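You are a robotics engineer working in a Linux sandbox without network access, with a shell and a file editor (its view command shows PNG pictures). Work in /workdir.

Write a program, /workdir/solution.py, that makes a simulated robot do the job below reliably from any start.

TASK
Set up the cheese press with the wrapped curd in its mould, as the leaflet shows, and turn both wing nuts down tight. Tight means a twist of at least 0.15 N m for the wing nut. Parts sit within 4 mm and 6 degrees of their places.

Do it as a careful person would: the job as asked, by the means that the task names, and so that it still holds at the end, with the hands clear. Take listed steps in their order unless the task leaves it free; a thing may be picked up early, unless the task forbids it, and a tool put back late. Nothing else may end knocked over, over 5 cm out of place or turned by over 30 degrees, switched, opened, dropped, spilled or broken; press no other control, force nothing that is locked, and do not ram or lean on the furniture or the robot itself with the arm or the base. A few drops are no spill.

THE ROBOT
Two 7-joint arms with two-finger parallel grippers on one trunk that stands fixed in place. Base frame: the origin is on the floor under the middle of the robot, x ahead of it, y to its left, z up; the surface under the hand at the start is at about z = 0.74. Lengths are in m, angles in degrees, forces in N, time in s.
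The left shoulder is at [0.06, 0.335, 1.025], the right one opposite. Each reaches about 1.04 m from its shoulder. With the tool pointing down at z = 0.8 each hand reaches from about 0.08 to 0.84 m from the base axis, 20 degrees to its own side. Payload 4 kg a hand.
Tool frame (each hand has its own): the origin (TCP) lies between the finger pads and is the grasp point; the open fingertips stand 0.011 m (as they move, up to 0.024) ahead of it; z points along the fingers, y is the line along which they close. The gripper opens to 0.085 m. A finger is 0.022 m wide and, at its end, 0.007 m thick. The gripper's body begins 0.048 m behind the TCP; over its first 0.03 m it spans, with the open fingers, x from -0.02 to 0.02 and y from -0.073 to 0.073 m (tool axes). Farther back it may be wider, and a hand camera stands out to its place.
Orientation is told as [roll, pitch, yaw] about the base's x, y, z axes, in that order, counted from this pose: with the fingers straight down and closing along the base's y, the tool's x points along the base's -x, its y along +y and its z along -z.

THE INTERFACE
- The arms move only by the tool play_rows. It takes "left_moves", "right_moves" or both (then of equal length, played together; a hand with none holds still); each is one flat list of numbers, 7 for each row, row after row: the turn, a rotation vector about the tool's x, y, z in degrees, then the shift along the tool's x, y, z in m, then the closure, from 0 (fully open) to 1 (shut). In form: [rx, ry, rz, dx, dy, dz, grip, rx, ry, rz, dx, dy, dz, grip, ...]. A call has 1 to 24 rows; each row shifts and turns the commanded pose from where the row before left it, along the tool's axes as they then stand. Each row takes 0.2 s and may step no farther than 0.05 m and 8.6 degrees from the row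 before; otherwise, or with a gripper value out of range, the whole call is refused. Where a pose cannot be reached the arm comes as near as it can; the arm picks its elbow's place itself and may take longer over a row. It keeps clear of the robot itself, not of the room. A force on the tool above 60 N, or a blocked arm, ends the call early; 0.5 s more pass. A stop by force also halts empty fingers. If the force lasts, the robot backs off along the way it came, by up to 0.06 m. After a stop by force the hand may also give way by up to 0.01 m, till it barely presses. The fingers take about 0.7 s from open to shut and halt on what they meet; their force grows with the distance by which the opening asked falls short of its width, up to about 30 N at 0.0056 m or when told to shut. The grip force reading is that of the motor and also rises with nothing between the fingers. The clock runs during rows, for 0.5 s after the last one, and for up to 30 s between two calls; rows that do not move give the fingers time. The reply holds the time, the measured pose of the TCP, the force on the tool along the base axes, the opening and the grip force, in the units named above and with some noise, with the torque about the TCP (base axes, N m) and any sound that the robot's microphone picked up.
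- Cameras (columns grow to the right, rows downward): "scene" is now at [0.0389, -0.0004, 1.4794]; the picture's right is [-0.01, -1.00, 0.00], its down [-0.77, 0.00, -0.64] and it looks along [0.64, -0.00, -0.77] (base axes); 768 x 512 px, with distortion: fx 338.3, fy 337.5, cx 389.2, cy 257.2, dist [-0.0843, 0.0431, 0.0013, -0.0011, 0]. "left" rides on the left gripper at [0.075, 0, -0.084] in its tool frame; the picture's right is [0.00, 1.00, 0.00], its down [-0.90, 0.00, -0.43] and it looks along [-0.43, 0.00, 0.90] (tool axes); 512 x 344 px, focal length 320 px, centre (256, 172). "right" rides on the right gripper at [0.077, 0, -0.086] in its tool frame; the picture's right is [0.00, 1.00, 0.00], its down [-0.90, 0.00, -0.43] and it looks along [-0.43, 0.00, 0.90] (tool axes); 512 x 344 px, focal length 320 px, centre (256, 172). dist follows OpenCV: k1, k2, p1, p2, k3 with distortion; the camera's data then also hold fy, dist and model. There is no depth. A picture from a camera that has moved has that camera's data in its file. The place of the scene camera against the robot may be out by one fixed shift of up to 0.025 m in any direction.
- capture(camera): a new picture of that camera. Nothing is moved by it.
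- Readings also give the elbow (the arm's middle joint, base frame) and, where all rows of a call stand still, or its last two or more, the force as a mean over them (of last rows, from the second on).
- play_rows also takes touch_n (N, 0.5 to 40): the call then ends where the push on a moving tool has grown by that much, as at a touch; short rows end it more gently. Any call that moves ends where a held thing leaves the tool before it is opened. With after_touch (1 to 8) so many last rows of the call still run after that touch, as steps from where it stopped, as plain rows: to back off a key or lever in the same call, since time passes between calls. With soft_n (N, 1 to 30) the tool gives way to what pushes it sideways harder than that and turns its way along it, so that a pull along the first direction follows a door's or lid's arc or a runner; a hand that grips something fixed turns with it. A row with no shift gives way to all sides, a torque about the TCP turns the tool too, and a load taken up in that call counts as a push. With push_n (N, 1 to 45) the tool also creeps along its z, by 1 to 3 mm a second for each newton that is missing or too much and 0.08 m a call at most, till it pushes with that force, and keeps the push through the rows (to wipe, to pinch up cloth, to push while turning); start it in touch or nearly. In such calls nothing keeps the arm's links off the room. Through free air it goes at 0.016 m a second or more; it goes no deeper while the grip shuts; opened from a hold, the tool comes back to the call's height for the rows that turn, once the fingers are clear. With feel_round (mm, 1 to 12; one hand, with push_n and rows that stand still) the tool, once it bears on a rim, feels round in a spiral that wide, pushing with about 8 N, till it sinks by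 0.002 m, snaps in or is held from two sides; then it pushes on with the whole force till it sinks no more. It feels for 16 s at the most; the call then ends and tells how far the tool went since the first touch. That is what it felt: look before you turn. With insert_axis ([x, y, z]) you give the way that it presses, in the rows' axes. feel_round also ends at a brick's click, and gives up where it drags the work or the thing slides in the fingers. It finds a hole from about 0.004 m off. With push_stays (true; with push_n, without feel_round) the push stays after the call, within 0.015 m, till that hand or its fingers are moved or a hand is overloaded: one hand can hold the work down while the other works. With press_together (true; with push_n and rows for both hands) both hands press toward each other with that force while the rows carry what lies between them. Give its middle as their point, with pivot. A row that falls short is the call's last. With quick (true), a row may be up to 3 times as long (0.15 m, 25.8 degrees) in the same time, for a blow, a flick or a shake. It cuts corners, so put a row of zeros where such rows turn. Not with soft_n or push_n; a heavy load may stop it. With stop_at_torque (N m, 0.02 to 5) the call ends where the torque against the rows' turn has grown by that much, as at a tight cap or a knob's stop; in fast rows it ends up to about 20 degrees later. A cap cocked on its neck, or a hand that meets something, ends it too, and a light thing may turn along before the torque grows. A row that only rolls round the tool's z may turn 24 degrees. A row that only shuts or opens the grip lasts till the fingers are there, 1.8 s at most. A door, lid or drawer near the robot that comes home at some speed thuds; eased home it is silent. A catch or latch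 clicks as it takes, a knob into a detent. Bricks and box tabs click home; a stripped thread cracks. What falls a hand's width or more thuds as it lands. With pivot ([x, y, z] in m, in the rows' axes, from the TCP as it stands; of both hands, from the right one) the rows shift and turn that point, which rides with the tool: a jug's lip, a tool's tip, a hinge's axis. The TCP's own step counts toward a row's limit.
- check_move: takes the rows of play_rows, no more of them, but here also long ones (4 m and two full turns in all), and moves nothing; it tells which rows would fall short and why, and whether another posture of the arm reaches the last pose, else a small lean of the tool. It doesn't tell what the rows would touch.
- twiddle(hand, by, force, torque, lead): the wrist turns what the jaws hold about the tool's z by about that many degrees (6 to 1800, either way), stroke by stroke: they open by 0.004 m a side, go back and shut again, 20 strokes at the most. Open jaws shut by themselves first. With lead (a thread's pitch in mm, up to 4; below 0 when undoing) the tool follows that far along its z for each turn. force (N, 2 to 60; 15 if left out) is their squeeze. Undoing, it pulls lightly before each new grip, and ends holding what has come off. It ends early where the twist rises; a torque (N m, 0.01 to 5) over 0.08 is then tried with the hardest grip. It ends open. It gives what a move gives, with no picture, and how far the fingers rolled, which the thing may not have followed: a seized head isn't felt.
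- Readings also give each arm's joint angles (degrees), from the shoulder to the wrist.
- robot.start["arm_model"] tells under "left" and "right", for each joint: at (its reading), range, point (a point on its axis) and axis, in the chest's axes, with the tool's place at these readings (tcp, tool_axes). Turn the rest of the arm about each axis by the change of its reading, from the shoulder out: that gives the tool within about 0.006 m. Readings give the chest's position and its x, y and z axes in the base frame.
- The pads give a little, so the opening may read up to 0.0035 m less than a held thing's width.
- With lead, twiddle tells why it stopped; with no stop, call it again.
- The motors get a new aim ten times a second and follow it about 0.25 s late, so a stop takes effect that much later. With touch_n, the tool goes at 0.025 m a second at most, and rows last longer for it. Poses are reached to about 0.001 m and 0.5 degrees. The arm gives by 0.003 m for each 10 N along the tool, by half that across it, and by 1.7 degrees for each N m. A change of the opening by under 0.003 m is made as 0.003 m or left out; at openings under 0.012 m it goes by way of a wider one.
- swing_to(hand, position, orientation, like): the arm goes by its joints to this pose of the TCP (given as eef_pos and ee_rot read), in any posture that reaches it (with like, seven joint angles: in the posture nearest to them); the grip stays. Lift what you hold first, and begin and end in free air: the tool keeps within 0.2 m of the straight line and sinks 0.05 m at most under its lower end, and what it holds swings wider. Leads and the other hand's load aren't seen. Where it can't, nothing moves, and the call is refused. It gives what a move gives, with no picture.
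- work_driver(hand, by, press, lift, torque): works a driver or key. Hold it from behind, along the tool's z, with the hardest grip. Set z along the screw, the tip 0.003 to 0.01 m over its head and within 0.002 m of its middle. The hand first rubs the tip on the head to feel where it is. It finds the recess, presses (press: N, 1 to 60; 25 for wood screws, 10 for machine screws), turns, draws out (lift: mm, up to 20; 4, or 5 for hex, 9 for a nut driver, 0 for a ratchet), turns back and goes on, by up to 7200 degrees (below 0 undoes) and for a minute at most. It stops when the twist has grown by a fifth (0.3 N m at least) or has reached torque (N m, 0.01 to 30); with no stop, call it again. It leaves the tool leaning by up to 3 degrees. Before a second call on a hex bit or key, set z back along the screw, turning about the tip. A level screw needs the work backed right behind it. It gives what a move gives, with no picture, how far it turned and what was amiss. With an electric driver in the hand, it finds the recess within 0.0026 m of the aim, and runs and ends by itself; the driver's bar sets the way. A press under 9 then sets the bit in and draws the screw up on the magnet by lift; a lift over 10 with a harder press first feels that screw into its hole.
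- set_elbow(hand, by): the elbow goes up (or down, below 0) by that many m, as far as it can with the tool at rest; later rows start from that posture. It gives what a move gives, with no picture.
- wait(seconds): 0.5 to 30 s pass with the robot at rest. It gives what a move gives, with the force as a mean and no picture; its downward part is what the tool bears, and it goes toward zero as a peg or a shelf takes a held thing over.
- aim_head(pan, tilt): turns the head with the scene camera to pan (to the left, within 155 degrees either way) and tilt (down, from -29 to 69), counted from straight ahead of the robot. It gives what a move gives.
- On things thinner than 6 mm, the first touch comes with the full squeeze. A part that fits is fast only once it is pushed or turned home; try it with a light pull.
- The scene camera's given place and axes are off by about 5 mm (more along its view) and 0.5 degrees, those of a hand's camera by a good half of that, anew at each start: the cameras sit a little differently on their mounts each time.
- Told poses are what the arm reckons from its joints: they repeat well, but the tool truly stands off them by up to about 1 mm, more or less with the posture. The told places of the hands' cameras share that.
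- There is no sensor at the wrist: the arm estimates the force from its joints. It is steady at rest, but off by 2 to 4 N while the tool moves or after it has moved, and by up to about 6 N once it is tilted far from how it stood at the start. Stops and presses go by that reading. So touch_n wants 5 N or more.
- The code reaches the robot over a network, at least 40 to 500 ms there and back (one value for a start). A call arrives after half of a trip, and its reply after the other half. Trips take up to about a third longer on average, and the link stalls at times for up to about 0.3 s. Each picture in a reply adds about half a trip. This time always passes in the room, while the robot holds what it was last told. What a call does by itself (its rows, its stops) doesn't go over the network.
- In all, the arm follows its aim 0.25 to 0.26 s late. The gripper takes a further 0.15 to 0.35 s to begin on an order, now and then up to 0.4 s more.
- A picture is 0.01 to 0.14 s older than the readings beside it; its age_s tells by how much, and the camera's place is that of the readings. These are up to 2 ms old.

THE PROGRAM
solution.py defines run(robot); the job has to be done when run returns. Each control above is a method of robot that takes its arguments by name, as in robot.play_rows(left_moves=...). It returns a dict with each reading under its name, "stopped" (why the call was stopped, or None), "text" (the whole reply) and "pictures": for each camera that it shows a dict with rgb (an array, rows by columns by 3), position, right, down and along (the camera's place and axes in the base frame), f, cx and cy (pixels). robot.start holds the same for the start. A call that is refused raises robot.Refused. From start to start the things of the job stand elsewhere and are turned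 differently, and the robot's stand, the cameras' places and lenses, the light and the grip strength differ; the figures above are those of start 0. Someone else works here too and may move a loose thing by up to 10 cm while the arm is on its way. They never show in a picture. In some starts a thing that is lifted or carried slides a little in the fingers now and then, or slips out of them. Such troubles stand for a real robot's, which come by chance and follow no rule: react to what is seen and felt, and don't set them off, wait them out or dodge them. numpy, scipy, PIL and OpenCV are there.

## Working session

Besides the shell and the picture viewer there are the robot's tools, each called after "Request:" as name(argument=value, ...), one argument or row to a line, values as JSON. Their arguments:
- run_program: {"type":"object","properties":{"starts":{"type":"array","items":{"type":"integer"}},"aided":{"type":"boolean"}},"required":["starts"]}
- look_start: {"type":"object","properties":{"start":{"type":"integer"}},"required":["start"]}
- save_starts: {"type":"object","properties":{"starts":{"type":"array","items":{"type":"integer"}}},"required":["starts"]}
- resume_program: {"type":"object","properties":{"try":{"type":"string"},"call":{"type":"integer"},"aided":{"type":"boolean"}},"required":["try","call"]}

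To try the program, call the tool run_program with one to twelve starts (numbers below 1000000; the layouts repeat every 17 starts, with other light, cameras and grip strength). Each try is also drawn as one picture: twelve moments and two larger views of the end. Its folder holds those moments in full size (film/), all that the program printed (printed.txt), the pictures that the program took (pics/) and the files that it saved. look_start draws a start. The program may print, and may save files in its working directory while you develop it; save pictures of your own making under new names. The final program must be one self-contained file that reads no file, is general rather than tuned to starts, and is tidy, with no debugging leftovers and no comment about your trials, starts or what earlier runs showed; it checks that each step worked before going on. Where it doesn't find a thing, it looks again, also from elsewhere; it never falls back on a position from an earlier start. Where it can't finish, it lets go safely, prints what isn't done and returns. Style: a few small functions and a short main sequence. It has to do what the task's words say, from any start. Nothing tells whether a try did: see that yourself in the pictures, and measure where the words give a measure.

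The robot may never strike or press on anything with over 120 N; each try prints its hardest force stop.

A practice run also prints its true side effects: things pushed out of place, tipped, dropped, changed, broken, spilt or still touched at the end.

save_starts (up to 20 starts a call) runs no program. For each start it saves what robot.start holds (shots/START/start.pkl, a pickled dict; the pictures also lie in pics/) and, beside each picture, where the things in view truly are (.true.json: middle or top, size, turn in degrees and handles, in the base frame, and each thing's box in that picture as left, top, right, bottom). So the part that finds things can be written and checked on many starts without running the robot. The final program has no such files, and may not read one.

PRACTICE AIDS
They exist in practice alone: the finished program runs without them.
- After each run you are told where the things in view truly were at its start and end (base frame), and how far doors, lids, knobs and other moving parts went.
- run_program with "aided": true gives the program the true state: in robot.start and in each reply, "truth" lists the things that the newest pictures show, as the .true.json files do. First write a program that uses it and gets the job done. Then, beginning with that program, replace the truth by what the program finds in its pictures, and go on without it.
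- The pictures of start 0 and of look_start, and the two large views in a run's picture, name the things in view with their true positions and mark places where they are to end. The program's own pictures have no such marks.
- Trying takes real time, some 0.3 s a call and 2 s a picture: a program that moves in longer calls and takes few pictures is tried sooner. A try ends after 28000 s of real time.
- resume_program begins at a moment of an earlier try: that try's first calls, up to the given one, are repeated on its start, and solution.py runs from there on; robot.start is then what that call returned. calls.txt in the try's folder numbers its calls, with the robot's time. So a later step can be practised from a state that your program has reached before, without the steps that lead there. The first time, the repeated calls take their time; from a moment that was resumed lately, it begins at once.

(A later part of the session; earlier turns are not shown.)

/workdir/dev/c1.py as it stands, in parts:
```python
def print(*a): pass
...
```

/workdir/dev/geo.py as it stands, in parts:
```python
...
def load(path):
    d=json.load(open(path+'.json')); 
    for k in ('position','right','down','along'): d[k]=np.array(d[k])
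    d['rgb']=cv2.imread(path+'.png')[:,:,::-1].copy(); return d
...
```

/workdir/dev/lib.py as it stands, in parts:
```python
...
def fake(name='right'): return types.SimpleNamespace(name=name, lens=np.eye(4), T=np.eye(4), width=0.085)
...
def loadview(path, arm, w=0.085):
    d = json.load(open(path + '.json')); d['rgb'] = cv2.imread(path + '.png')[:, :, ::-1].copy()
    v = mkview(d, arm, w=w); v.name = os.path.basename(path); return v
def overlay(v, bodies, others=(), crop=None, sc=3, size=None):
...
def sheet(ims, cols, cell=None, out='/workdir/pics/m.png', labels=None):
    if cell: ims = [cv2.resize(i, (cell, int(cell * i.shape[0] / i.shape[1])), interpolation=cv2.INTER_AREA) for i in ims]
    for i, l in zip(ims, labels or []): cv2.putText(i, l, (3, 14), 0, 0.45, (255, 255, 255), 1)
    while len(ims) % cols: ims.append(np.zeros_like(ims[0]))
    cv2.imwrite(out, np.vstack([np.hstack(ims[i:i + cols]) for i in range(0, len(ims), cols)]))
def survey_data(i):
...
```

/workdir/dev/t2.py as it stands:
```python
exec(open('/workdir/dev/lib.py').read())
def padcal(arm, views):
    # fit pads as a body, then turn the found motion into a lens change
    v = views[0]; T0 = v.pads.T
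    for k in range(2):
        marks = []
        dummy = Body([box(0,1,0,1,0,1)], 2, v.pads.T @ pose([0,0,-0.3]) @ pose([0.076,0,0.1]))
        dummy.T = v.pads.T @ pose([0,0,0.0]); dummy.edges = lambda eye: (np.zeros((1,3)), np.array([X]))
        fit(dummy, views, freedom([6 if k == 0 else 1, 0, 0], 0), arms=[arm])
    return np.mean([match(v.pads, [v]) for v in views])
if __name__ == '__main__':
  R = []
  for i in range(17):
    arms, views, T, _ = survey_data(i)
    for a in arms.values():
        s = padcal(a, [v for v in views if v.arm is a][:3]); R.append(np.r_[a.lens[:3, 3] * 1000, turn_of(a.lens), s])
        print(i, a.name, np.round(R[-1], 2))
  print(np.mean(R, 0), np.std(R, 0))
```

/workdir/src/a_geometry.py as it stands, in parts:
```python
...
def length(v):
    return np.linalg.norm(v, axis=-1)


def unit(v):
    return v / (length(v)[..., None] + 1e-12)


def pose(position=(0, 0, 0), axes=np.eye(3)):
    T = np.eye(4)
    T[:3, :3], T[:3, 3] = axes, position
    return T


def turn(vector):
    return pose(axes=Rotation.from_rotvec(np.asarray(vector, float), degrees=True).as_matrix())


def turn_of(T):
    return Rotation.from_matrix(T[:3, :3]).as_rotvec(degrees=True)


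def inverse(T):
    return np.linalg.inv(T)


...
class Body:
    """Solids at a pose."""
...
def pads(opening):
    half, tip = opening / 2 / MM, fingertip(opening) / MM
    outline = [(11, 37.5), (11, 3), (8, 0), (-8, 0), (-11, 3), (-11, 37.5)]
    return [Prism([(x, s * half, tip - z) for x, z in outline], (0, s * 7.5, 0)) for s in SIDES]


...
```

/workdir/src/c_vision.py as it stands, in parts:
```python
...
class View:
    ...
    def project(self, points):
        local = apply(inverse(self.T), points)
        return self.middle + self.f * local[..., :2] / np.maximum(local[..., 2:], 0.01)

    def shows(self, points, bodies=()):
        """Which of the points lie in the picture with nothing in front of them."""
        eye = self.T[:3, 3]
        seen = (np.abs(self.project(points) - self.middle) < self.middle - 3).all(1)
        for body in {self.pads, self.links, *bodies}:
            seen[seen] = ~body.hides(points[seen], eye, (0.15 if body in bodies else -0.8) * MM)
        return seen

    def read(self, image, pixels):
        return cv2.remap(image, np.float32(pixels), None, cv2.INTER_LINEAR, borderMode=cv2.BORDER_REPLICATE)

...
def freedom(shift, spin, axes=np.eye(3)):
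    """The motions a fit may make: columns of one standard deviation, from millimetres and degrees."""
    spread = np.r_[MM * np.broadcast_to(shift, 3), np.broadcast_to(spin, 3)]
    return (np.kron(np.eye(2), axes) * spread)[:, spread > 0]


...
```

```bash
cd /workdir; cat dev/t1.py; ls runs/003_start0/pics | head -80; cat runs/003_start0/printed.txt | head -40; python -c "
exec(open('dev/lib.py').read())
a,v,T,s=survey_data(0)
for t in T: print(t)
"
```

```text
exec(open('/workdir/dev/lib.py').read())
arms = {n: fake(n) for n in ('left', 'right')}
fs = sorted(glob.glob('/workdir/runs/005_start0/pics/0[3-7]*t.png'))
views = [loadview(f[:-4], arms['left' if 'left' in f else 'right']) for f in fs]
base = Body(SOLIDS['base'], 3, pose([0.348, 0.002, 0.74]) @ turn([0, 0, -88]))
for k in range(2):
    t = time.time(); s = fit(base, views, freedom(3, [0.01, 0.01, 1]), lenses=list(arms.values())); print(s, time.time() - t)
    print(base.T[:3, 3], turn_of(base.T)); [print(a.name, a.lens[:3, 3] * 1000, turn_of(a.lens)) for a in arms.values()]
sheet([overlay(v, [base], sc=2) for v in views[0:9:3] + views[9::3]], 2, 800)
pickle.dump({n: a.lens for n, a in arms.items()}, open('/workdir/data/lens0.pkl', 'wb'))
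000_left.json
000_left.png
000_right.json
000_right.png
000_scene.json
000_scene.png
003_right.json
003_right.png
006_right.json
006_right.png
008_right.json
008_right.png
010_right.json
010_right.png
015_right.json
015_right.png
020_right.json
020_right.png
025_right.json
025_right.png
030_right.json
030_right.png
037_left.json
037_left.png
041_left.json
041_left.png
047_left.json
047_left.png
052_left.json
052_left.png
055_left.json
055_left.png
057_left.json
057_left.png
060_left.json
060_left.png
062_left.json
062_left.png
<class 'list'> ['cheese press base', 'drip dish', 'cheese mould', 'wrapped curd', 'wooden follower', 'push block', 'pressing bar', 'wing nut', 'wing nut', 'teal t-shirt', 'cheese press parts board']
clock: 1.4
left_eef_pos: [0.4273, 0.2704, 1.0646]
left_ee_rot: [-0.1, -0.1, 0.0]
left_contact_force: [-0.9, -1.6, 0.7]
left_torque: [0.3, -0.3, -0.09]
left_gripper_width: 0.0851
left_gripper_force: 0.0
left_joint angles: [-18.7, 11.3, -33.8, 92.5, 6.4, 78.0, 164.0]
left_elbow: [0.1331, 0.361, 1.438]
right_eef_pos: [0.5272, -0.3394, 1.0115]
right_ee_rot: [0.0, 0.0, -0.1]
right_contact_force: [-0.1, 0.0, 0.1]
right_torque: [0.0, 0.0, 0.02]
right_gripper_width: 0.0851
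right_gripper_force: 0.0
right_joint angles: [-38.4, 39.2, -68.7, 81.9, 36.4, 83.2, 150.0]
right_elbow: [0.259, -0.4999, 1.3551]
left joints allow a turn about the tool's z of: [10.0, -350.0]
chest position: [-0.0, 0.0, 1.0248]
chest axes: [[1.0, 0.0001, 0.0], [-0.0001, 1.0, 0.0], [0.0, 0.0, 1.0]]
head pan, tilt: [-0.3, 50.4]
dict_keys(['stopped', 'text', 'clock', 'left_eef_pos', 'left_ee_rot', 'left_contact_force', 'left_torque', 'left_gripper_width', 'left_gripper_force', 'left_joint angles', 'left_elbow', 'right_eef_pos', 'right_ee_rot', 'right_contact_force', 'right_torque', 'right_gripper_width', 'right_gripper_force', 'right_joint angles', 'right_elbow', "left joints allow a turn about the tool's z of", 'chest position', 'chest axes', 'head pan, tilt', 'truth', 'pictures']) dict_keys([])
leaf right p [ 0.7161 -0.1307  1.0367] err [ 0.  -0.7 -0.4] rot [ -0.1 -35.   -0.2] F [-0.4  0.3  0.2] T [ 0.1  -0.28  0.28] w 0.0851 gf 0.0 q [ -5.1  41.6 -54.3  74.7  63.2  58.5 121.1] stop None t 4.3
leaf right p [ 0.7164 -0.1299  0.9602] err [0.3 0.1 0.2] rot [ -0.1 -35.   -0.2] F [0.7 0.3 1.1] T [-0.12  0.    0.24] w 0.0851 gf 0.1 q [ -3.6  44.9 -48.7  82.3  69.8  49.8 111.6] stop None t 6.5
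leaf right p [ 0.7159 -0.0192  1.0369] err [-0.2  0.8 -0.2] rot [ -0.1 -34.9  -0.2] F [-0.3 -0.1  0.7] T [ 0.08 -0.25  0.33] w 0.0851 gf 0.1 q [ 11.6  47.2 -50.2  61.4  65.1  66.4 117.7] stop None t 8.3
leaf right p [ 0.7166 -0.02    0.9598] err [ 0.5  0.  -0.2] rot [ -0.1 -35.   -0.2] F [0.  0.4 1.1] T [-0.14 -0.07  0.06] w 0.0851 gf 0.1 q [ 10.9  50.6 -47.5  69.9  70.8  58.6 108.6] stop None t 10.0
wing nut right p [ 0.5049 -0.1739  0.808 ] err [-0.6  1.1 -0.5] rot [-0.   0.1  0.1] F [-0.2 -1.3  1.4] T [ 0.28 -0.16 -0.12] w 0.0851 gf 0.1 q [-12.5  52.6 -54.5  98.4  50.4  57.1 118.8] stop None t 15.7
wing nut right p [ 0.6436 -0.2894  0.8168] err [-0.6  1.6 -0.7] rot [0.  0.1 0. ] F [0.6 0.2 0.2] T [-0.04 -0.1  -0.01] w 0.0851 gf 0.1 q [-20.4  62.2 -55.4  71.7  50.5  70.8 144.5] stop None t 22.3
cheese mould right p [ 0.6564 -0.1912  0.8683] err [ 0.1  0.8 -0.3] rot [0. 0. 0.] F [ 0.6 -0.5  0.5] T [ 0.11 -0.05 -0.06] w 0.0851 gf 0.1 q [ -8.4  61.  -56.4  61.1  47.9  79.  140.5] stop None t 28.7
wrapped curd right p [ 0.4975 -0.3118  0.8372] err [-0.4  0.2 -0.3] rot [0. 0. 0.] F [ 0.8 -0.7 -1.4] T [ 0.01 -0.05  0.2 ] w 0.0851 gf 0.0 q [-33.4  47.9 -58.7 103.8  48.7  57.7 134.4] stop None t 34.7
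drip dish left p [0.6327 0.2069 0.8264] err [-0.2 -0.1 -0.1] rot [0. 0. 0.] F [ 0.5 -0.5  2.7] T [0.09 0.08 0.02] w 0.0851 gf 0.0 q [ -1.1  52.3 -26.8  71.8  24.   61.3 152. ] stop None t 41.7
wooden follower left p [0.4706 0.2311 0.8365] err [-0.3  0.1 -1. ] rot [0.  0.1 0. ] F [-1.1 -0.7  1. ] T [ 0.2  -0.33 -0.06] w 0.0851 gf 0.0 q [ -6.1  34.8 -28.3 107.4  23.1  43.6 145.1] stop None t 46.6
push block left p [0.476  0.1046 0.8349] err [ 0.1 -0.4  0.4] rot [0. 0. 0.] F [ 0.9 -0.4  1.3] T [0.15 0.12 0.01] w 0.0851 gf 0.0 q [  9.9  40.  -29.   97.5  24.5  48.9 130.5] stop None t 52.4
pressing bar left p [ 0.5076 -0.0245  0.8634] err [-0.4  0.5 -0.2] rot [0. 0. 0.] F [0.9 0.6 1. ] T [0.02 0.04 0.02] w 0.0851 gf 0.1 q [ 23.4  48.3 -29.4  73.4  24.1  64.2 125.1] stop None t 58.4
{'name': 'cheese press base', 'centre': [0.632, -0.018, 0.831], 'size': [0.21, 0.13, 0.164], 'yaw': -87.0, 'tilt': 0, 'foot_top_z': [0.749, 0.913], 'kind': 'base'}
{'name': 'drip dish', 'centre': [0.63, 0.207, 0.758], 'size': [0.108, 0.108, 0.018], 'yaw': -87.0, 'tilt': 0, 'foot_top_z': [0.749, 0.767], 'kind': 'dish'}
{'name': 'cheese mould', 'centre': [0.662, -0.192, 0.782], 'size': [0.059, 0.059, 0.066], 'yaw': -87.0, 'tilt': 0, 'foot_top_z': [0.749, 0.815], 'kind': 'mould'}
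{'name': 'wrapped curd', 'centre': [0.495, -0.312, 0.769], 'size': [0.049, 0.049, 0.04], 'yaw': -176.0, 'tilt': 0, 'foot_top_z': [0.749, 0.789], 'kind': 'curd'}
{'name': 'wooden follower', 'centre': [0.468, 0.231, 0.769], 'size': [0.05, 0.05, 0.04], 'yaw': -164.0, 'tilt': 0, 'foot_top_z': [0.749, 0.789], 'kind': 'follower'}
{'name': 'push block', 'centre': [0.473, 0.105, 0.766], 'size': [0.04, 0.04, 0.034], 'yaw': -175.0, 'tilt': 0, 'foot_top_z': [0.749, 0.783], 'kind': 'block'}
{'name': 'pressing bar', 'centre': [0.518, -0.025, 0.768], 'size': [0.196, 0.032, 0.018], 'yaw': -87.0, 'tilt': 0, 'foot_top_z': [0.759, 0.777], 'kind': 'bar'}
{'name': 'wing nut', 'centre': [0.494, -0.175, 0.758], 'size': [0.04, 0.018, 0.023], 'yaw': 42.0, 'tilt': 90, 'foot_top_z': [0.749, 0.767], 'kind': 'nut'}
{'name': 'wing nut', 'centre': [0.637, -0.291, 0.758], 'size': [0.04, 0.018, 0.023], 'yaw': -81.0, 'tilt': 90, 'foot_top_z': [0.749, 0.767], 'kind': 'nut'}
{'name': 'teal t-shirt', 'centre': [0.608, -0.589, 0.775], 'corners': [[0.66, -0.675, 0.799], [0.705, -0.592, 0.771], [0.591, -0.466, 0.745], [0.494, -0.559, 0.743]], 'top_z': 0.843, 'own_corners': [[0.633, -0.649, 0.741], [0.586, -0.599, 0.741], [0.619, -0.483, 0.741], [0.648, -0.565, 0.741]], 'lies_open': 0.17, 'neck': [0.63, -0.573, 0.817], 'kind': 't-shirt'}
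{'name': 'cheese press parts board', 'centre': [0.603, -0.02, 0.749], 'size': [0.62, 0.26, 0.019], 'yaw': -87.0, 'tilt': 0, 'foot_top_z': [0.74, 0.759], 'kind': 'board'}
{'name': 'cheese press leaflet', 'centre': [0.893, -0.125, 0.873], 'size': [0.42, 0.193, 0.265], 'yaw': -86.0, 'tilt': 0, 'foot_top_z': [0.74, 1.005], 'kind': 'leaflet'}
```

```bash
cd /workdir; cat > dev/t3.py <<'E'
exec(open('/workdir/dev/lib.py').read())
arms = {n: fake(n) for n in ('left', 'right')}
L = pickle.load(open('data/lens0.pkl','rb'))
for n in arms: arms[n].lens = L[n]
_,_,T,_ = survey_data(0)
tr = {t['kind']: t for t in T}
P = 'runs/003_start0/pics/'
ims=[]
for f, kind in (('025_right','mould'),('030_right','curd'),('037_left','dish'),('041_left','follower'),('047_left','block'),('052_left','bar')):
    v = loadview(P+f, arms[f.split('_')[1]])
    t = tr[kind]; b = Body(SOLIDS[kind], 2, pose([*t['centre'][:2], t['foot_top_z'][0]]) @ turn(t['yaw']*Z))
    s = fit(b, [v], freedom([3,3,0.3],[0,0,1 if kind=='bar' else 0]))
    print(kind, s, (b.T[:3,3]-[*t['centre'][:2], t['foot_top_z'][0]])*1000)
    ims.append(overlay(v,[b],crop=b,sc=4))
sheet(ims,3,520)
E
python dev/t3.py
```

```text
mould 0.5792014598846436 [-1.8655 -1.1296  0.1915]
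curd 0.5077539086341858 [-4.2641 -0.9526  0.0981]
dish 0.6946602463722229 [-0.8585  0.1845  0.4319]
follower 0.6411095857620239 [-0.3994 -0.2293  0.1714]
block 0.7839019894599915 [ 0.0093  0.1042 -0.0035]
bar 0.8242226839065552 [-0.3676  0.506   0.025 ]
```

View /workdir/pics/m.png

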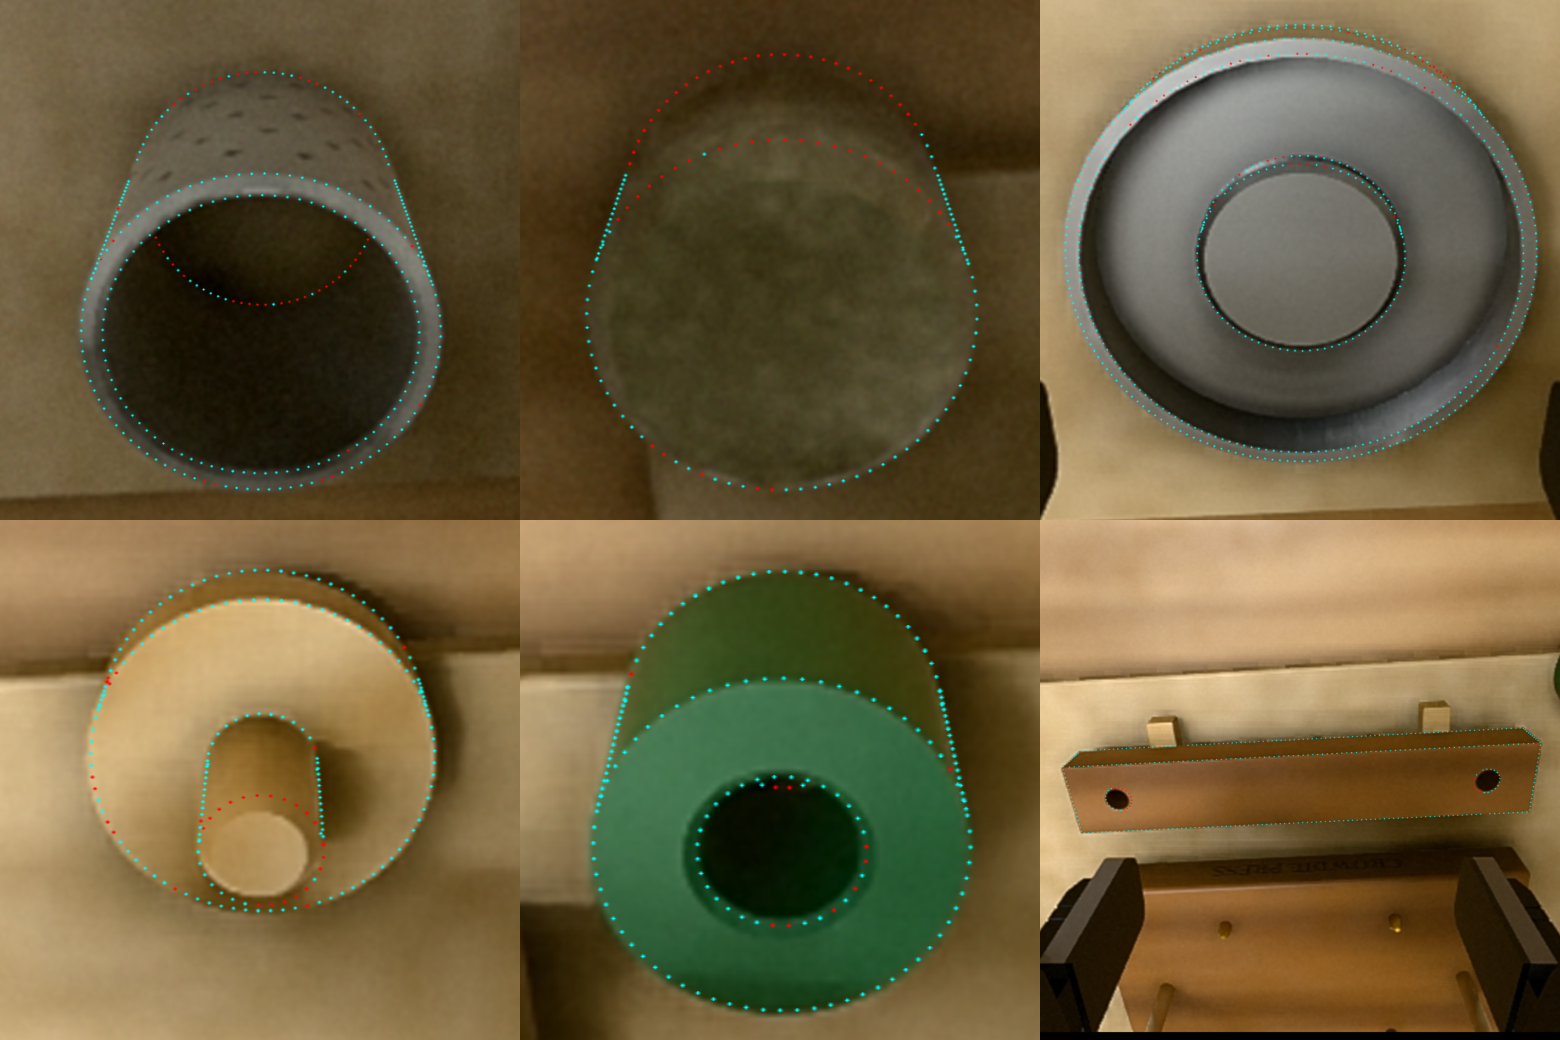

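```bash
cd /workdir; cat > dev/t4.py <<'E'
exec(open('/workdir/dev/lib.py').read())
kind = sys.argv[1]; ims=[]; labels=[]
for i in range(17):
    arms, views, T, _ = survey_data(i)
    for t in [t for t in T if t['kind']==kind][:1]:
        c = np.array(t['centre'])
        vs = [v for v in views if v.shows(np.array([c+[.03,.03,0],c-[.03,.03,0],c+[.03,-.03,0],c-[.03,-.03,0]])).all()]
        vs.sort(key=lambda v: length((v.T[:3,3]-c)[:2]))
        for v in (vs[0], vs[-1]):
            p = v.project(c); r = float(sys.argv[2])*v.f/length(v.T[:3,3]-c); sc = 130/r/1.0
            ims.append(cv2.warpAffine(v.rgb[:,:,::-1], np.float32([[sc,0,130-sc*p[0]],[0,sc,130-sc*p[1]]]), (260,260), flags=cv2.INTER_CUBIC)); labels.append(str(i))
sheet(ims,7,220,labels=labels)
E
python dev/t4.py curd 0.05
```

```text
(no output)
```

View /workdir/pics/m.png

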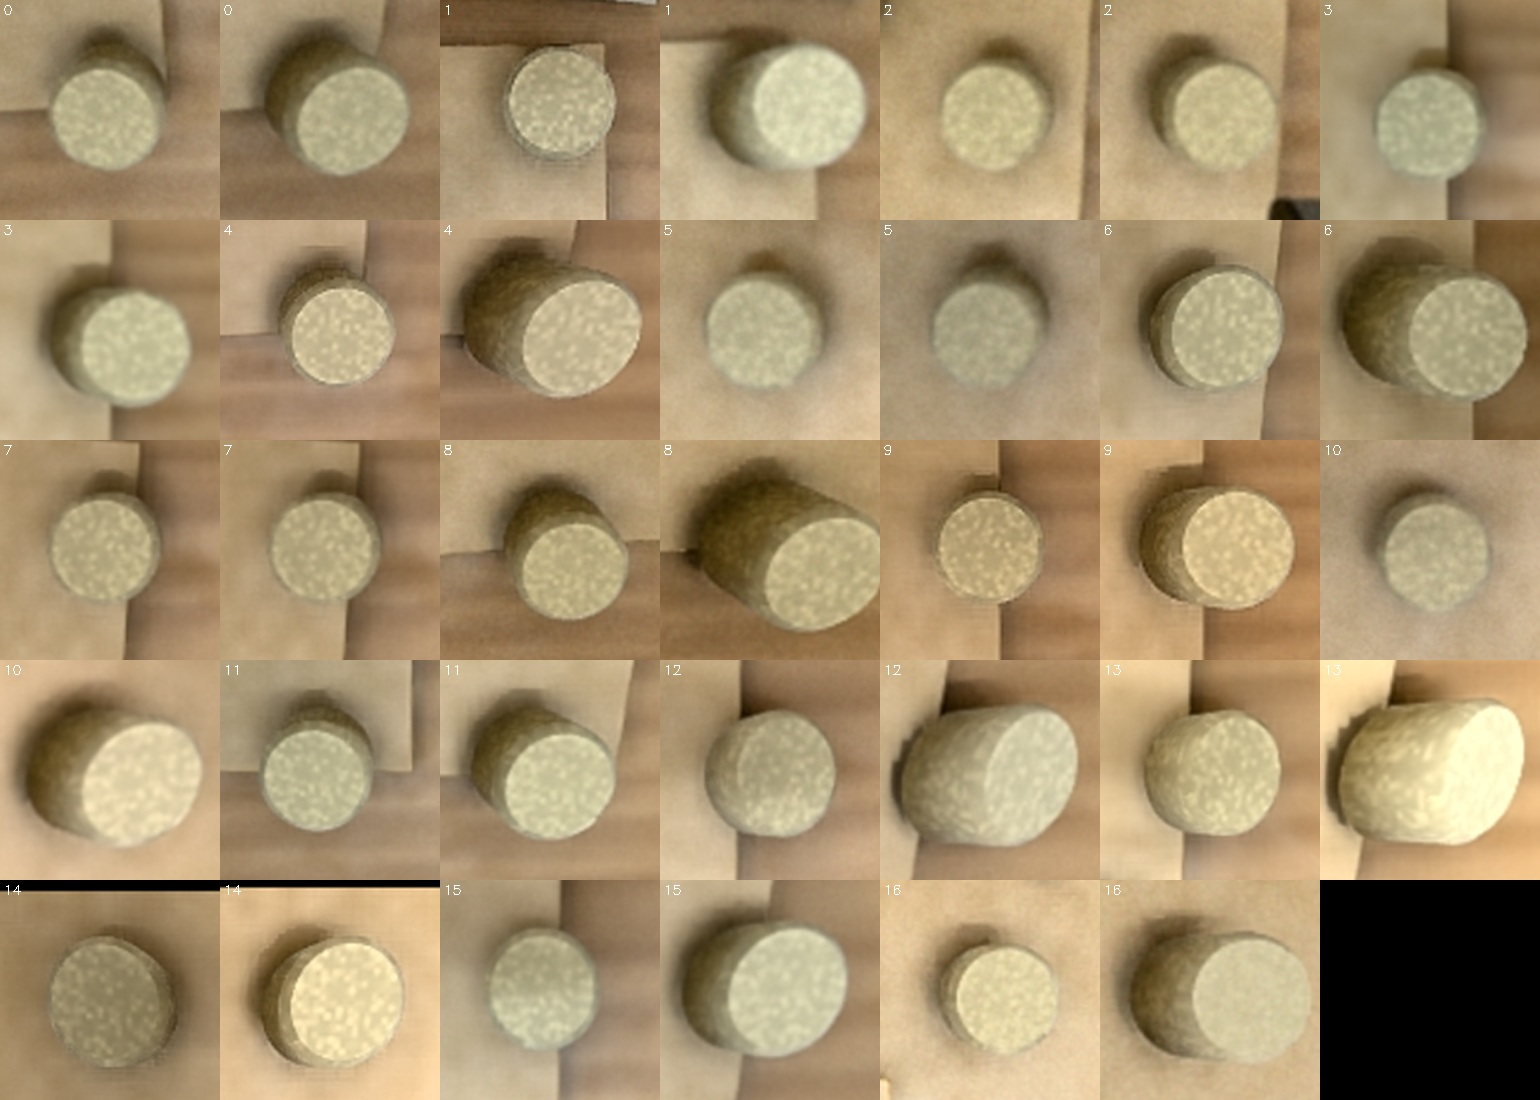

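```bash
cd /workdir; cat > dev/t5.py <<'E'
exec(open('/workdir/dev/lib.py').read())
arms = {n: fake(n) for n in ('left', 'right')}
fs = sorted(glob.glob('/workdir/runs/005_start0/pics/0[3-7]*t.png'))
views = [loadview(f[:-4], arms['left' if 'left' in f else 'right']) for f in fs]
base = Body(SOLIDS['base'], 3, pose([0.348, 0.002, 0.74]) @ turn([0, 0, -88]))
for k in range(2):
    s = fit(base, views, freedom(3, [0.01, 0.01, 1]), arms=list(arms.values())); print(s)
    print(base.T[:3, 3], turn_of(base.T)); [print(a.name, a.lens[:3, 3] * 1000, turn_of(a.lens)) for a in arms.values()]
keep = [v.pads.edges for v in views]
for v in views: v.pads.edges = lambda eye: (np.zeros((1,3)), np.array([X]))
for k in range(4):
    s = fit(base, views, freedom(1, [0.01, 0.01, 1]), arms=list(arms.values())); print('no pads', s)
    print(base.T[:3, 3], turn_of(base.T)); [print(a.name, a.lens[:3, 3] * 1000, turn_of(a.lens)) for a in arms.values()]
for v,k in zip(views,keep): v.pads.edges = k
ims = []
for v in (views[0], views[-1]):
    im = overlay(v, [v.pads], sc=5); ims += [im[1000:1720, 0:800], im[1000:1720, -800:]]
sheet(ims, 2, 780)
print([ (v.name, np.round(v.T[:3,3],3)) for v in views])
E
python dev/t5.py
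```

```text
0.5522106289863586
[0.3473 0.0015 0.735 ] [ -0.0013   0.002  -88.0469]
left [ 1.0686 -0.9864 -8.2332] [ 0.4356 -0.0369 -0.0688]
right [0.3554 5.1833 3.5031] [ 0.6925  0.0825 -0.1873]
0.5508202910423279
[0.3473 0.0015 0.7347] [ -0.0026   0.0049 -88.0925]
left [ 1.086  -0.884  -8.2302] [ 0.4761 -0.0424 -0.0515]
right [0.3724 5.3199 3.5345] [ 0.7422  0.0615 -0.217 ]
no pads 0.577703058719635
[0.3476 0.0015 0.737 ] [ -0.0077   0.0063 -87.8895]
left [  1.5935  -2.2119 -12.7198] [ 0.1751 -0.1545 -0.1425]
right [-0.8373  3.2474  2.1696] [ 0.2157  0.3277 -0.2462]
no pads 0.5801116824150085
[0.3477 0.0015 0.738 ] [ -0.0118   0.0076 -87.8434]
left [  1.4509  -2.1599 -12.8892] [ 0.1056 -0.128  -0.1883]
right [-0.8146  3.6302  1.1992] [ 0.204   0.3133 -0.2625]
no pads 0.5787051320075989
[0.3477 0.0015 0.7379] [ -0.0158   0.0089 -87.837 ]
left [  1.389   -1.9615 -13.0648] [ 0.1465 -0.1191 -0.1926]
right [-1.1577  3.5268  1.4532] [ 0.1868  0.3976 -0.2919]
no pads 0.5784610509872437
[0.3477 0.0015 0.7378] [ -0.0201   0.0099 -87.8011]
left [  1.3929  -1.9547 -13.1403] [ 0.1579 -0.1247 -0.2253]
right [-1.1101  3.4841  1.4754] [ 0.1945  0.3729 -0.3075]
[('034_left', array([0.221, 0.004, 1.062])), ('036_left', array([0.145, 0.004, 1.036])), ('039_left', array([ 0.275, -0.121,  1.099])), ('041_left', array([ 0.377, -0.048,  1.106])), ('044_left', array([0.509, 0.   , 1.135])), ('046_left', array([0.538, 0.002, 1.031])), ('048_left', array([0.417, 0.119, 1.081])), ('051_left', array([ 0.347, -0.133,  1.081])), ('053_left', array([0.236, 0.003, 1.197])), ('057_right', array([0.229, 0.005, 1.053])), ('059_right', array([0.155, 0.003, 1.029])), ('062_right', array([0.278, 0.122, 1.089])), ('064_right', array([0.372, 0.051, 1.095])), ('067_right', array([0.499, 0.007, 1.126])), ('069_right',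 array([0.526, 0.005, 1.024])), ('071_right', array([ 0.411, -0.103,  1.073])), ('074_right', array([0.346, 0.132, 1.071])), ('076_right', array([0.243, 0.005, 1.186]))]
```

View /workdir/pics/m.png

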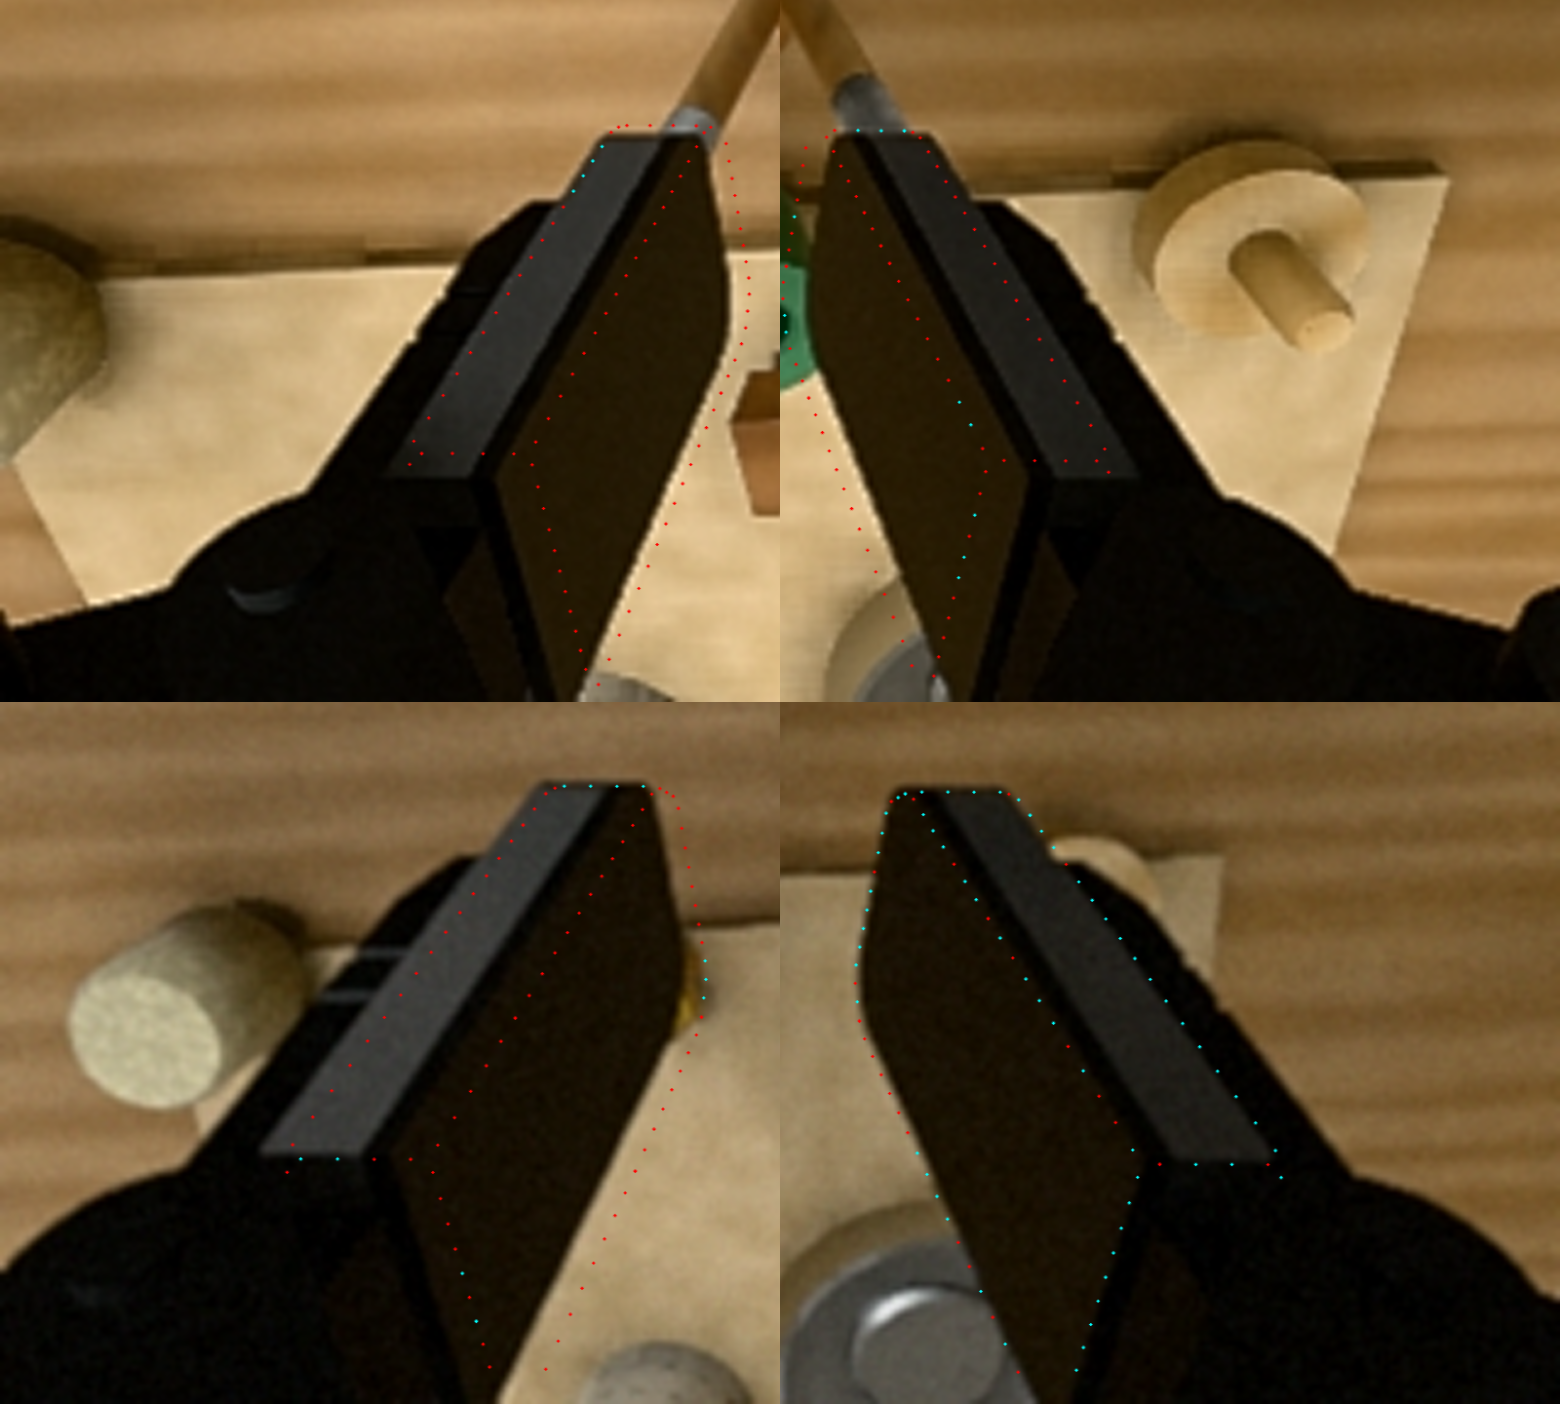

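```bash
cd /workdir; cat runs/005_start0/pics/034_left.json; cat > dev/t6.py <<'E'
exec(open('/workdir/dev/lib.py').read())
from scipy.optimize import least_squares
def bundle(views, free_f=True, free_k=True, verbose=True):
    sift = cv2.SIFT_create(contrastThreshold=0.012)
    F = []
    for v in views:
        g = cv2.cvtColor(v.rgb, cv2.COLOR_RGB2GRAY); m = (cv2.erode(g, np.ones((9,9)))>22).astype(np.uint8)
        k, d = sift.detectAndCompute(cv2.resize(g,None,fx=1,fy=1), m); F.append((np.array([p.pt for p in k]) - 0.25, d))
    M = []
    for i, j in itertools.combinations(range(len(views)), 2):
        if length(views[i].told[:3,3]-views[j].told[:3,3])<0.01 and length(turn_of(inverse(views[i].told)@views[j].told))<3: continue
        for a, b in cv2.BFMatcher().knnMatch(F[i][1], F[j][1], 2):
            if a.distance < 0.72 * b.distance: M.append((i, j, *F[i][0][a.queryIdx], *F[j][0][a.trainIdx]))
    M = np.array(M); I, J = M[:, 0].astype(int), M[:, 1].astype(int)
    told = np.array([v.told for v in views])
    def res(x):
        L = pose(x[:3] * MM) @ turn(x[3:6]); T = told @ L; f = views[0].f * (1 + x[6] / 100 * free_f); k = x[7] / 100 * free_k
        def ray(I, uv):
            n = (uv - views[0].middle) / f; n = n * (1 - k * (n ** 2).sum(1, keepdims=True))
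            return T[I, :3, 3], unit(np.einsum('nij,nj->ni', T[I, :3, :3], np.c_[n, np.ones(len(n))]))
        (o1, d1), (o2, d2) = ray(I, M[:, 2:4]), ray(J, M[:, 4:6])
        n = unit(np.cross(d1, d2)); return ((o1 - o2) * n).sum(1) / 0.35 * 320 / 1.4
    x = np.zeros(8)
    for sc in (4, 1, 0.4):
        r = least_squares(lambda x: np.r_[res(x), x / [30,30,60,4,4,4,10,10]], x, loss='cauchy', f_scale=sc); x = r.x
    e = res(x); good = np.abs(e) < 1
    cov = np.linalg.inv(r.jac.T @ r.jac) * np.var(e[good])
    if verbose: print(len(M), good.sum(), 'rms', e[good].std().round(2), np.round(x, 2), '+-', np.round(np.sqrt(np.diag(cov)), 2))
    return x
if __name__ == '__main__':
  for n in ('left', 'right'):
    a = fake(n); views = [loadview(f[:-4], a) for f in sorted(glob.glob(f'/workdir/runs/005_start0/pics/0[3-7]*_{n}.png'))]
    print(n); bundle(views); bundle(views, True, False); bundle(views, False, False)
E
python dev/t6.py
```

```text
{"position": [0.2284, 0.0022, 1.0513], "right": [-0.0004, 1.0, 0.0003], "down": [0.9027, 0.0002, 0.4302], "along": [0.4303, 0.0004, -0.9027], "f": 320.5, "cx": 256.0, "cy": 172.0, "age_s": 0.04}left
951 913 rms 0.52 [    0.09     0.5    332.59     0.13     0.43    -0.07 54915.4      0.  ] +- [    0.59     0.33    77.72     0.1      0.04     2.1  54307.92     5.23]
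951 913 rms 0.52 [    0.09     0.5    332.6      0.13     0.43    -0.07 54915.58     0.  ] +- [    0.59     0.33    77.72     0.1      0.04     2.1  54308.27     5.23]
951 249 rms 0.49 [ -0.67  -0.16 296.64   9.1   -3.74  36.65   0.     0.  ] +- [0.07 0.24 0.6  0.08 0.06 0.11 4.86 4.86]
right
752 711 rms 0.23 [   -0.09    -0.81   327.37    -0.68    -0.14     0.04 49295.53    -0.  ] +- [    0.05     0.24    19.75     0.04     0.02     0.91 19972.01     2.28]
752 711 rms 0.23 [   -0.09    -0.81   327.36    -0.68    -0.14     0.04 49293.85     0.  ] +- [    0.05     0.24    19.75     0.04     0.02     0.91 19970.67     2.28]
752 213 rms 0.35 [ -0.05  -1.13 302.78 -11.11   5.19 -79.23   0.     0.  ] +- [0.04 0.15 0.27 0.12 0.14 0.36 3.48 3.48]
```

```bash
cd /workdir; python - <<'E'
s=open('dev/t6.py').read()
s=s.replace("n = unit(np.cross(d1, d2)); return ((o1 - o2) * n).sum(1) / 0.35 * 320 / 1.4","b = o1 - o2; return f * (b * np.cross(d1, d2)).sum(1) / np.hypot(length(np.cross(b, d1)), length(np.cross(b, d2)))")
s=s.replace("r = least_squares(lambda x: np.r_[res(x), x / [30,30,60,4,4,4,10,10]], x, loss='cauchy', f_scale=sc); x = r.x","r = least_squares(lambda x: np.r_[res(x), x / [30,30,60,4,4,4,10,10]], x, loss='cauchy', f_scale=sc, bounds=(-np.array([20,20,25,2,2,2,6,15]), np.array([20,20,25,2,2,2,6,15]))); x = r.x")
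open('dev/t6.py','w').write(s)
E
python dev/t6.py
```

```text
left
951 327 rms 0.41 [  0.99  -1.94 -13.24   0.08  -0.09  -0.33  -1.57   1.02] +- [0.43 0.73 2.36 0.09 0.06 0.14 0.82 1.  ]
951 328 rms 0.41 [  1.01  -2.17 -11.26   0.04  -0.09  -0.29  -1.98   0.  ] +- [0.41 0.68 1.39 0.08 0.06 0.13 0.69 4.13]
951 322 rms 0.4 [  0.78  -2.86 -11.05  -0.05  -0.07  -0.21   0.     0.  ] +- [0.39 0.57 1.3  0.06 0.06 0.13 3.96 3.96]
right
752 161 rms 0.47 [ 2.85  6.07  0.62  0.52 -0.27 -0.48 -6.    1.18] +- [0.67 1.18 3.52 0.15 0.11 0.22 1.54 1.67]
752 162 rms 0.47 [ 2.9   5.78  2.74  0.47 -0.27 -0.5  -6.    0.  ] +- [0.65 1.1  2.14 0.14 0.11 0.22 1.26 4.73]
752 169 rms 0.49 [ 2.68  4.14  3.24  0.19 -0.27 -0.33  0.    0.  ] +- [0.78 0.97 2.45 0.12 0.13 0.26 4.88 4.88]
```

```bash
cd /workdir; cat >> dev/lib.py <<'E'
class Group:
    def __init__(s, bodies): s.bodies = bodies; s.T = np.eye(4); s.centre = np.mean([b.centre for b in bodies], 0); s.radius = 0.1
    def edges(s, eye):
        E = [b.edges(eye) for b in s.bodies]; return np.vstack([e[0] for e in E]), np.vstack([e[1] for e in E])
    def hides(s, p, eye, skin): return np.any([b.hides(p, eye, skin) for b in s.bodies], 0)
def true_body(t, step=3):
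    return Body(SOLIDS[t['kind']], step, pose([*t['centre'][:2], t['foot_top_z'][0]]) @ turn(t['yaw'] * Z))
def nopads(views):
    for v in views: v.pads.edges = lambda eye: (np.zeros((1,3)), np.array([X]))
E
cat > dev/t7.py <<'E'
exec(open('/workdir/dev/t2.py').read().split("if __name__")[0])
R=[]
for i in range(17):
    arms, views, T, _ = survey_data(i)
    G = Group([true_body(t) for t in T if t['kind'] in ('base','bar','block','dish','mould') and t['tilt']==0])
    for a in arms.values():
        vs = [v for v in views if v.arm is a]
        padcal(a, vs[:3]); lp = a.lens.copy()
        nopads(vs)
        for k in range(3): s = fit(G, vs, freedom([[6,3,1][k],0,0],0)*1e-3*[1e3,1e3,1e3][k] if 0 else freedom([0.01,0,0],0)+0, arms=[a])
        lo = a.lens
        R.append(np.r_[lp[:3,3]*1000, turn_of(lp), lo[:3,3]*1000, turn_of(lo), s]); print(i, a.name[0], np.round(R[-1],2))
R=np.array(R); D=R[:,6:12]-R[:,:6]; print(D.mean(0), D.std(0)); print(R.mean(0)); print(R.std(0))
E
python dev/t7.py
```

```text
0 l [ -0.38  -0.85  -9.72   0.65   0.45  -0.14  -0.44  -1.05 -12.16   0.17   0.08   0.07   0.67]
0 r [-0.51  4.41  5.53  0.19  0.15 -0.22  0.79  4.92  2.95  0.43 -0.2  -0.16  0.62]
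1 l [-3.25  0.06  1.59  0.27 -0.59 -0.28 -3.03 -0.61 -0.66 -0.32 -0.31 -0.07  0.55]
1 r [-2.22 -0.47  1.89 -0.01 -0.19 -0.03 -3.13 -0.15  1.9  -0.35 -0.08 -0.1   0.72]
2 l [-2.77 -0.11 -2.21  0.41  0.07 -0.03 -2.39  0.97 -3.93  0.3   0.11 -0.12  0.7 ]
2 r [-0.78 -1.   -6.18  0.28 -0.29 -0.06  1.69 -1.98 -8.95 -0.16 -0.58 -0.16  0.6 ]
3 l [ 1.17  0.88  1.59  0.36 -0.42  0.    0.89 -0.82 -1.21 -0.15 -0.09  0.09  0.65]
3 r [-1.56 -4.76  5.69  0.53  0.64 -0.06  1.34 -6.43  3.44 -0.24 -0.36 -0.09  0.61]
4 l [ 1.08 -1.32  5.58 -0.28 -0.32  0.23 -0.77  0.81  2.56  0.41  0.41  0.02  0.64]
4 r [-1.96  3.98 -5.16  0.53 -0.25  0.24 -2.97  4.3  -6.21  0.27  0.1   0.08  0.73]
5 l [-2.78  1.27 -5.02 -0.15  1.16 -0.37 -0.59 -1.11 -7.38 -0.67  0.42  0.24  0.64]
5 r [ 0.61 -0.74 -3.7   0.26 -0.01 -0.21  0.7  -0.5  -6.35 -0.3  -0.05 -0.1   0.51]
6 l [-0.18 -0.35 -3.39  0.36 -0.32 -0.03 -0.06  0.24 -3.4   0.08 -0.21  0.02  0.69]
6 r [ 0.07  0.93 -3.96  0.15  0.03 -0.05 -0.19 -0.56 -4.28 -0.3  -0.16 -0.    0.69]
7 l [ 1.24  3.05  2.07  0.23  0.41 -0.41  2.05  2.21 -1.22  0.03  0.15 -0.26  0.63]
7 r [-0.96  1.17  2.24  0.29  0.47 -0.22  0.7   1.51 -0.49 -0.07  0.07 -0.22  0.72]
8 l [-2.76  3.62 -2.23 -0.02  0.81 -0.36  1.21  5.57 -5.05  0.2  -0.4   0.19  0.69]
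8 r [-2.07 -1.67  2.9   0.27 -0.52  0.18 -2.41  0.59  2.18  0.12 -0.24  0.08  0.66]
9 l [-1.5  -2.93  0.42  0.22 -0.14 -0.31 -1.03 -3.01  0.6   0.05 -0.31 -0.21  0.73]
9 r [ 0.87 -0.31  4.46 -0.17  0.2   0.09  0.62  0.6   4.93 -0.21  0.12 -0.01  0.74]
10 l [-2.09 -0.37 -0.55  0.06  0.12 -0.09 -3.55 -0.62 -4.35 -0.05  0.3  -0.04  0.64]
10 r [ 0.13  1.8   2.74  0.26  0.19  0.06  1.72  4.32 -1.01  0.61 -0.3   0.17  0.58]
11 l [ 1.77  0.65  1.35  0.13 -0.19 -0.24  0.5   0.28  0.71  0.07  0.01 -0.41  0.73]
11 r [ 3.75  0.    3.    0.43 -0.66 -0.02  2.24  0.89  0.73  0.08  0.49 -0.61  0.69]
12 l [-1.    0.74  2.19  0.51 -0.03 -0.16 -0.19 -1.01 -0.9  -0.11  0.06 -0.02  0.63]
12 r [-1.04  0.75  1.41  0.33  0.26 -0.24 -0.24 -0.24 -1.77  0.2   0.14 -0.01  0.66]
13 l [ 0.21  1.41 -2.99  0.58 -0.31  0.08  0.72  0.8  -3.5   0.16 -0.25  0.1   0.75]
13 r [ 1.27 -0.53 -0.32  0.41 -0.88  0.54 -1.72  0.16 -2.06  0.22  0.09  0.29  0.7 ]
14 l [-3.5   2.58  4.33 -0.13  0.06 -0.13 -2.09 -3.77  1.17 -0.86 -0.28 -0.45  0.53]
14 r [-2.31 -4.11 -4.03  0.18  0.04  0.31 -2.5  -3.93 -5.02  0.07  0.28 -0.11  0.69]
15 l [-2.44  1.6  -4.06  0.18  0.63 -0.61 -1.21  0.6  -6.01 -0.25  0.08 -0.34  0.68]
15 r [ 2.42  0.02  1.63 -0.08 -0.01  0.35  3.64  0.49 -3.58  0.03 -0.08  0.17  0.64]
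16 l [-0.55 -0.79  0.98  0.48  0.09 -0.01 -1.82 -1.14 -2.31  0.3   0.12  0.1   0.67]
16 r [ 0.81 -0.51  1.2   0.78 -0.44  0.22 -0.2  -0.11 -1.98  0.39 -0.26  0.11  0.65]
[ 0.2799 -0.172  -2.1141 -0.2447 -0.0393  0.0076] [1.438  1.5836 1.3173 0.3093 0.4744 0.2339]
[-0.6243  0.2374 -0.0218  0.2496  0.0066 -0.0587 -0.3443  0.0654 -2.1359  0.0049 -0.0327 -0.051   0.66  ]
[1.7231 1.978  3.7053 0.2448 0.4309 0.2372 1.7455 2.3917 3.7064 0.3055 0.2518 0.1976 0.0588]
```

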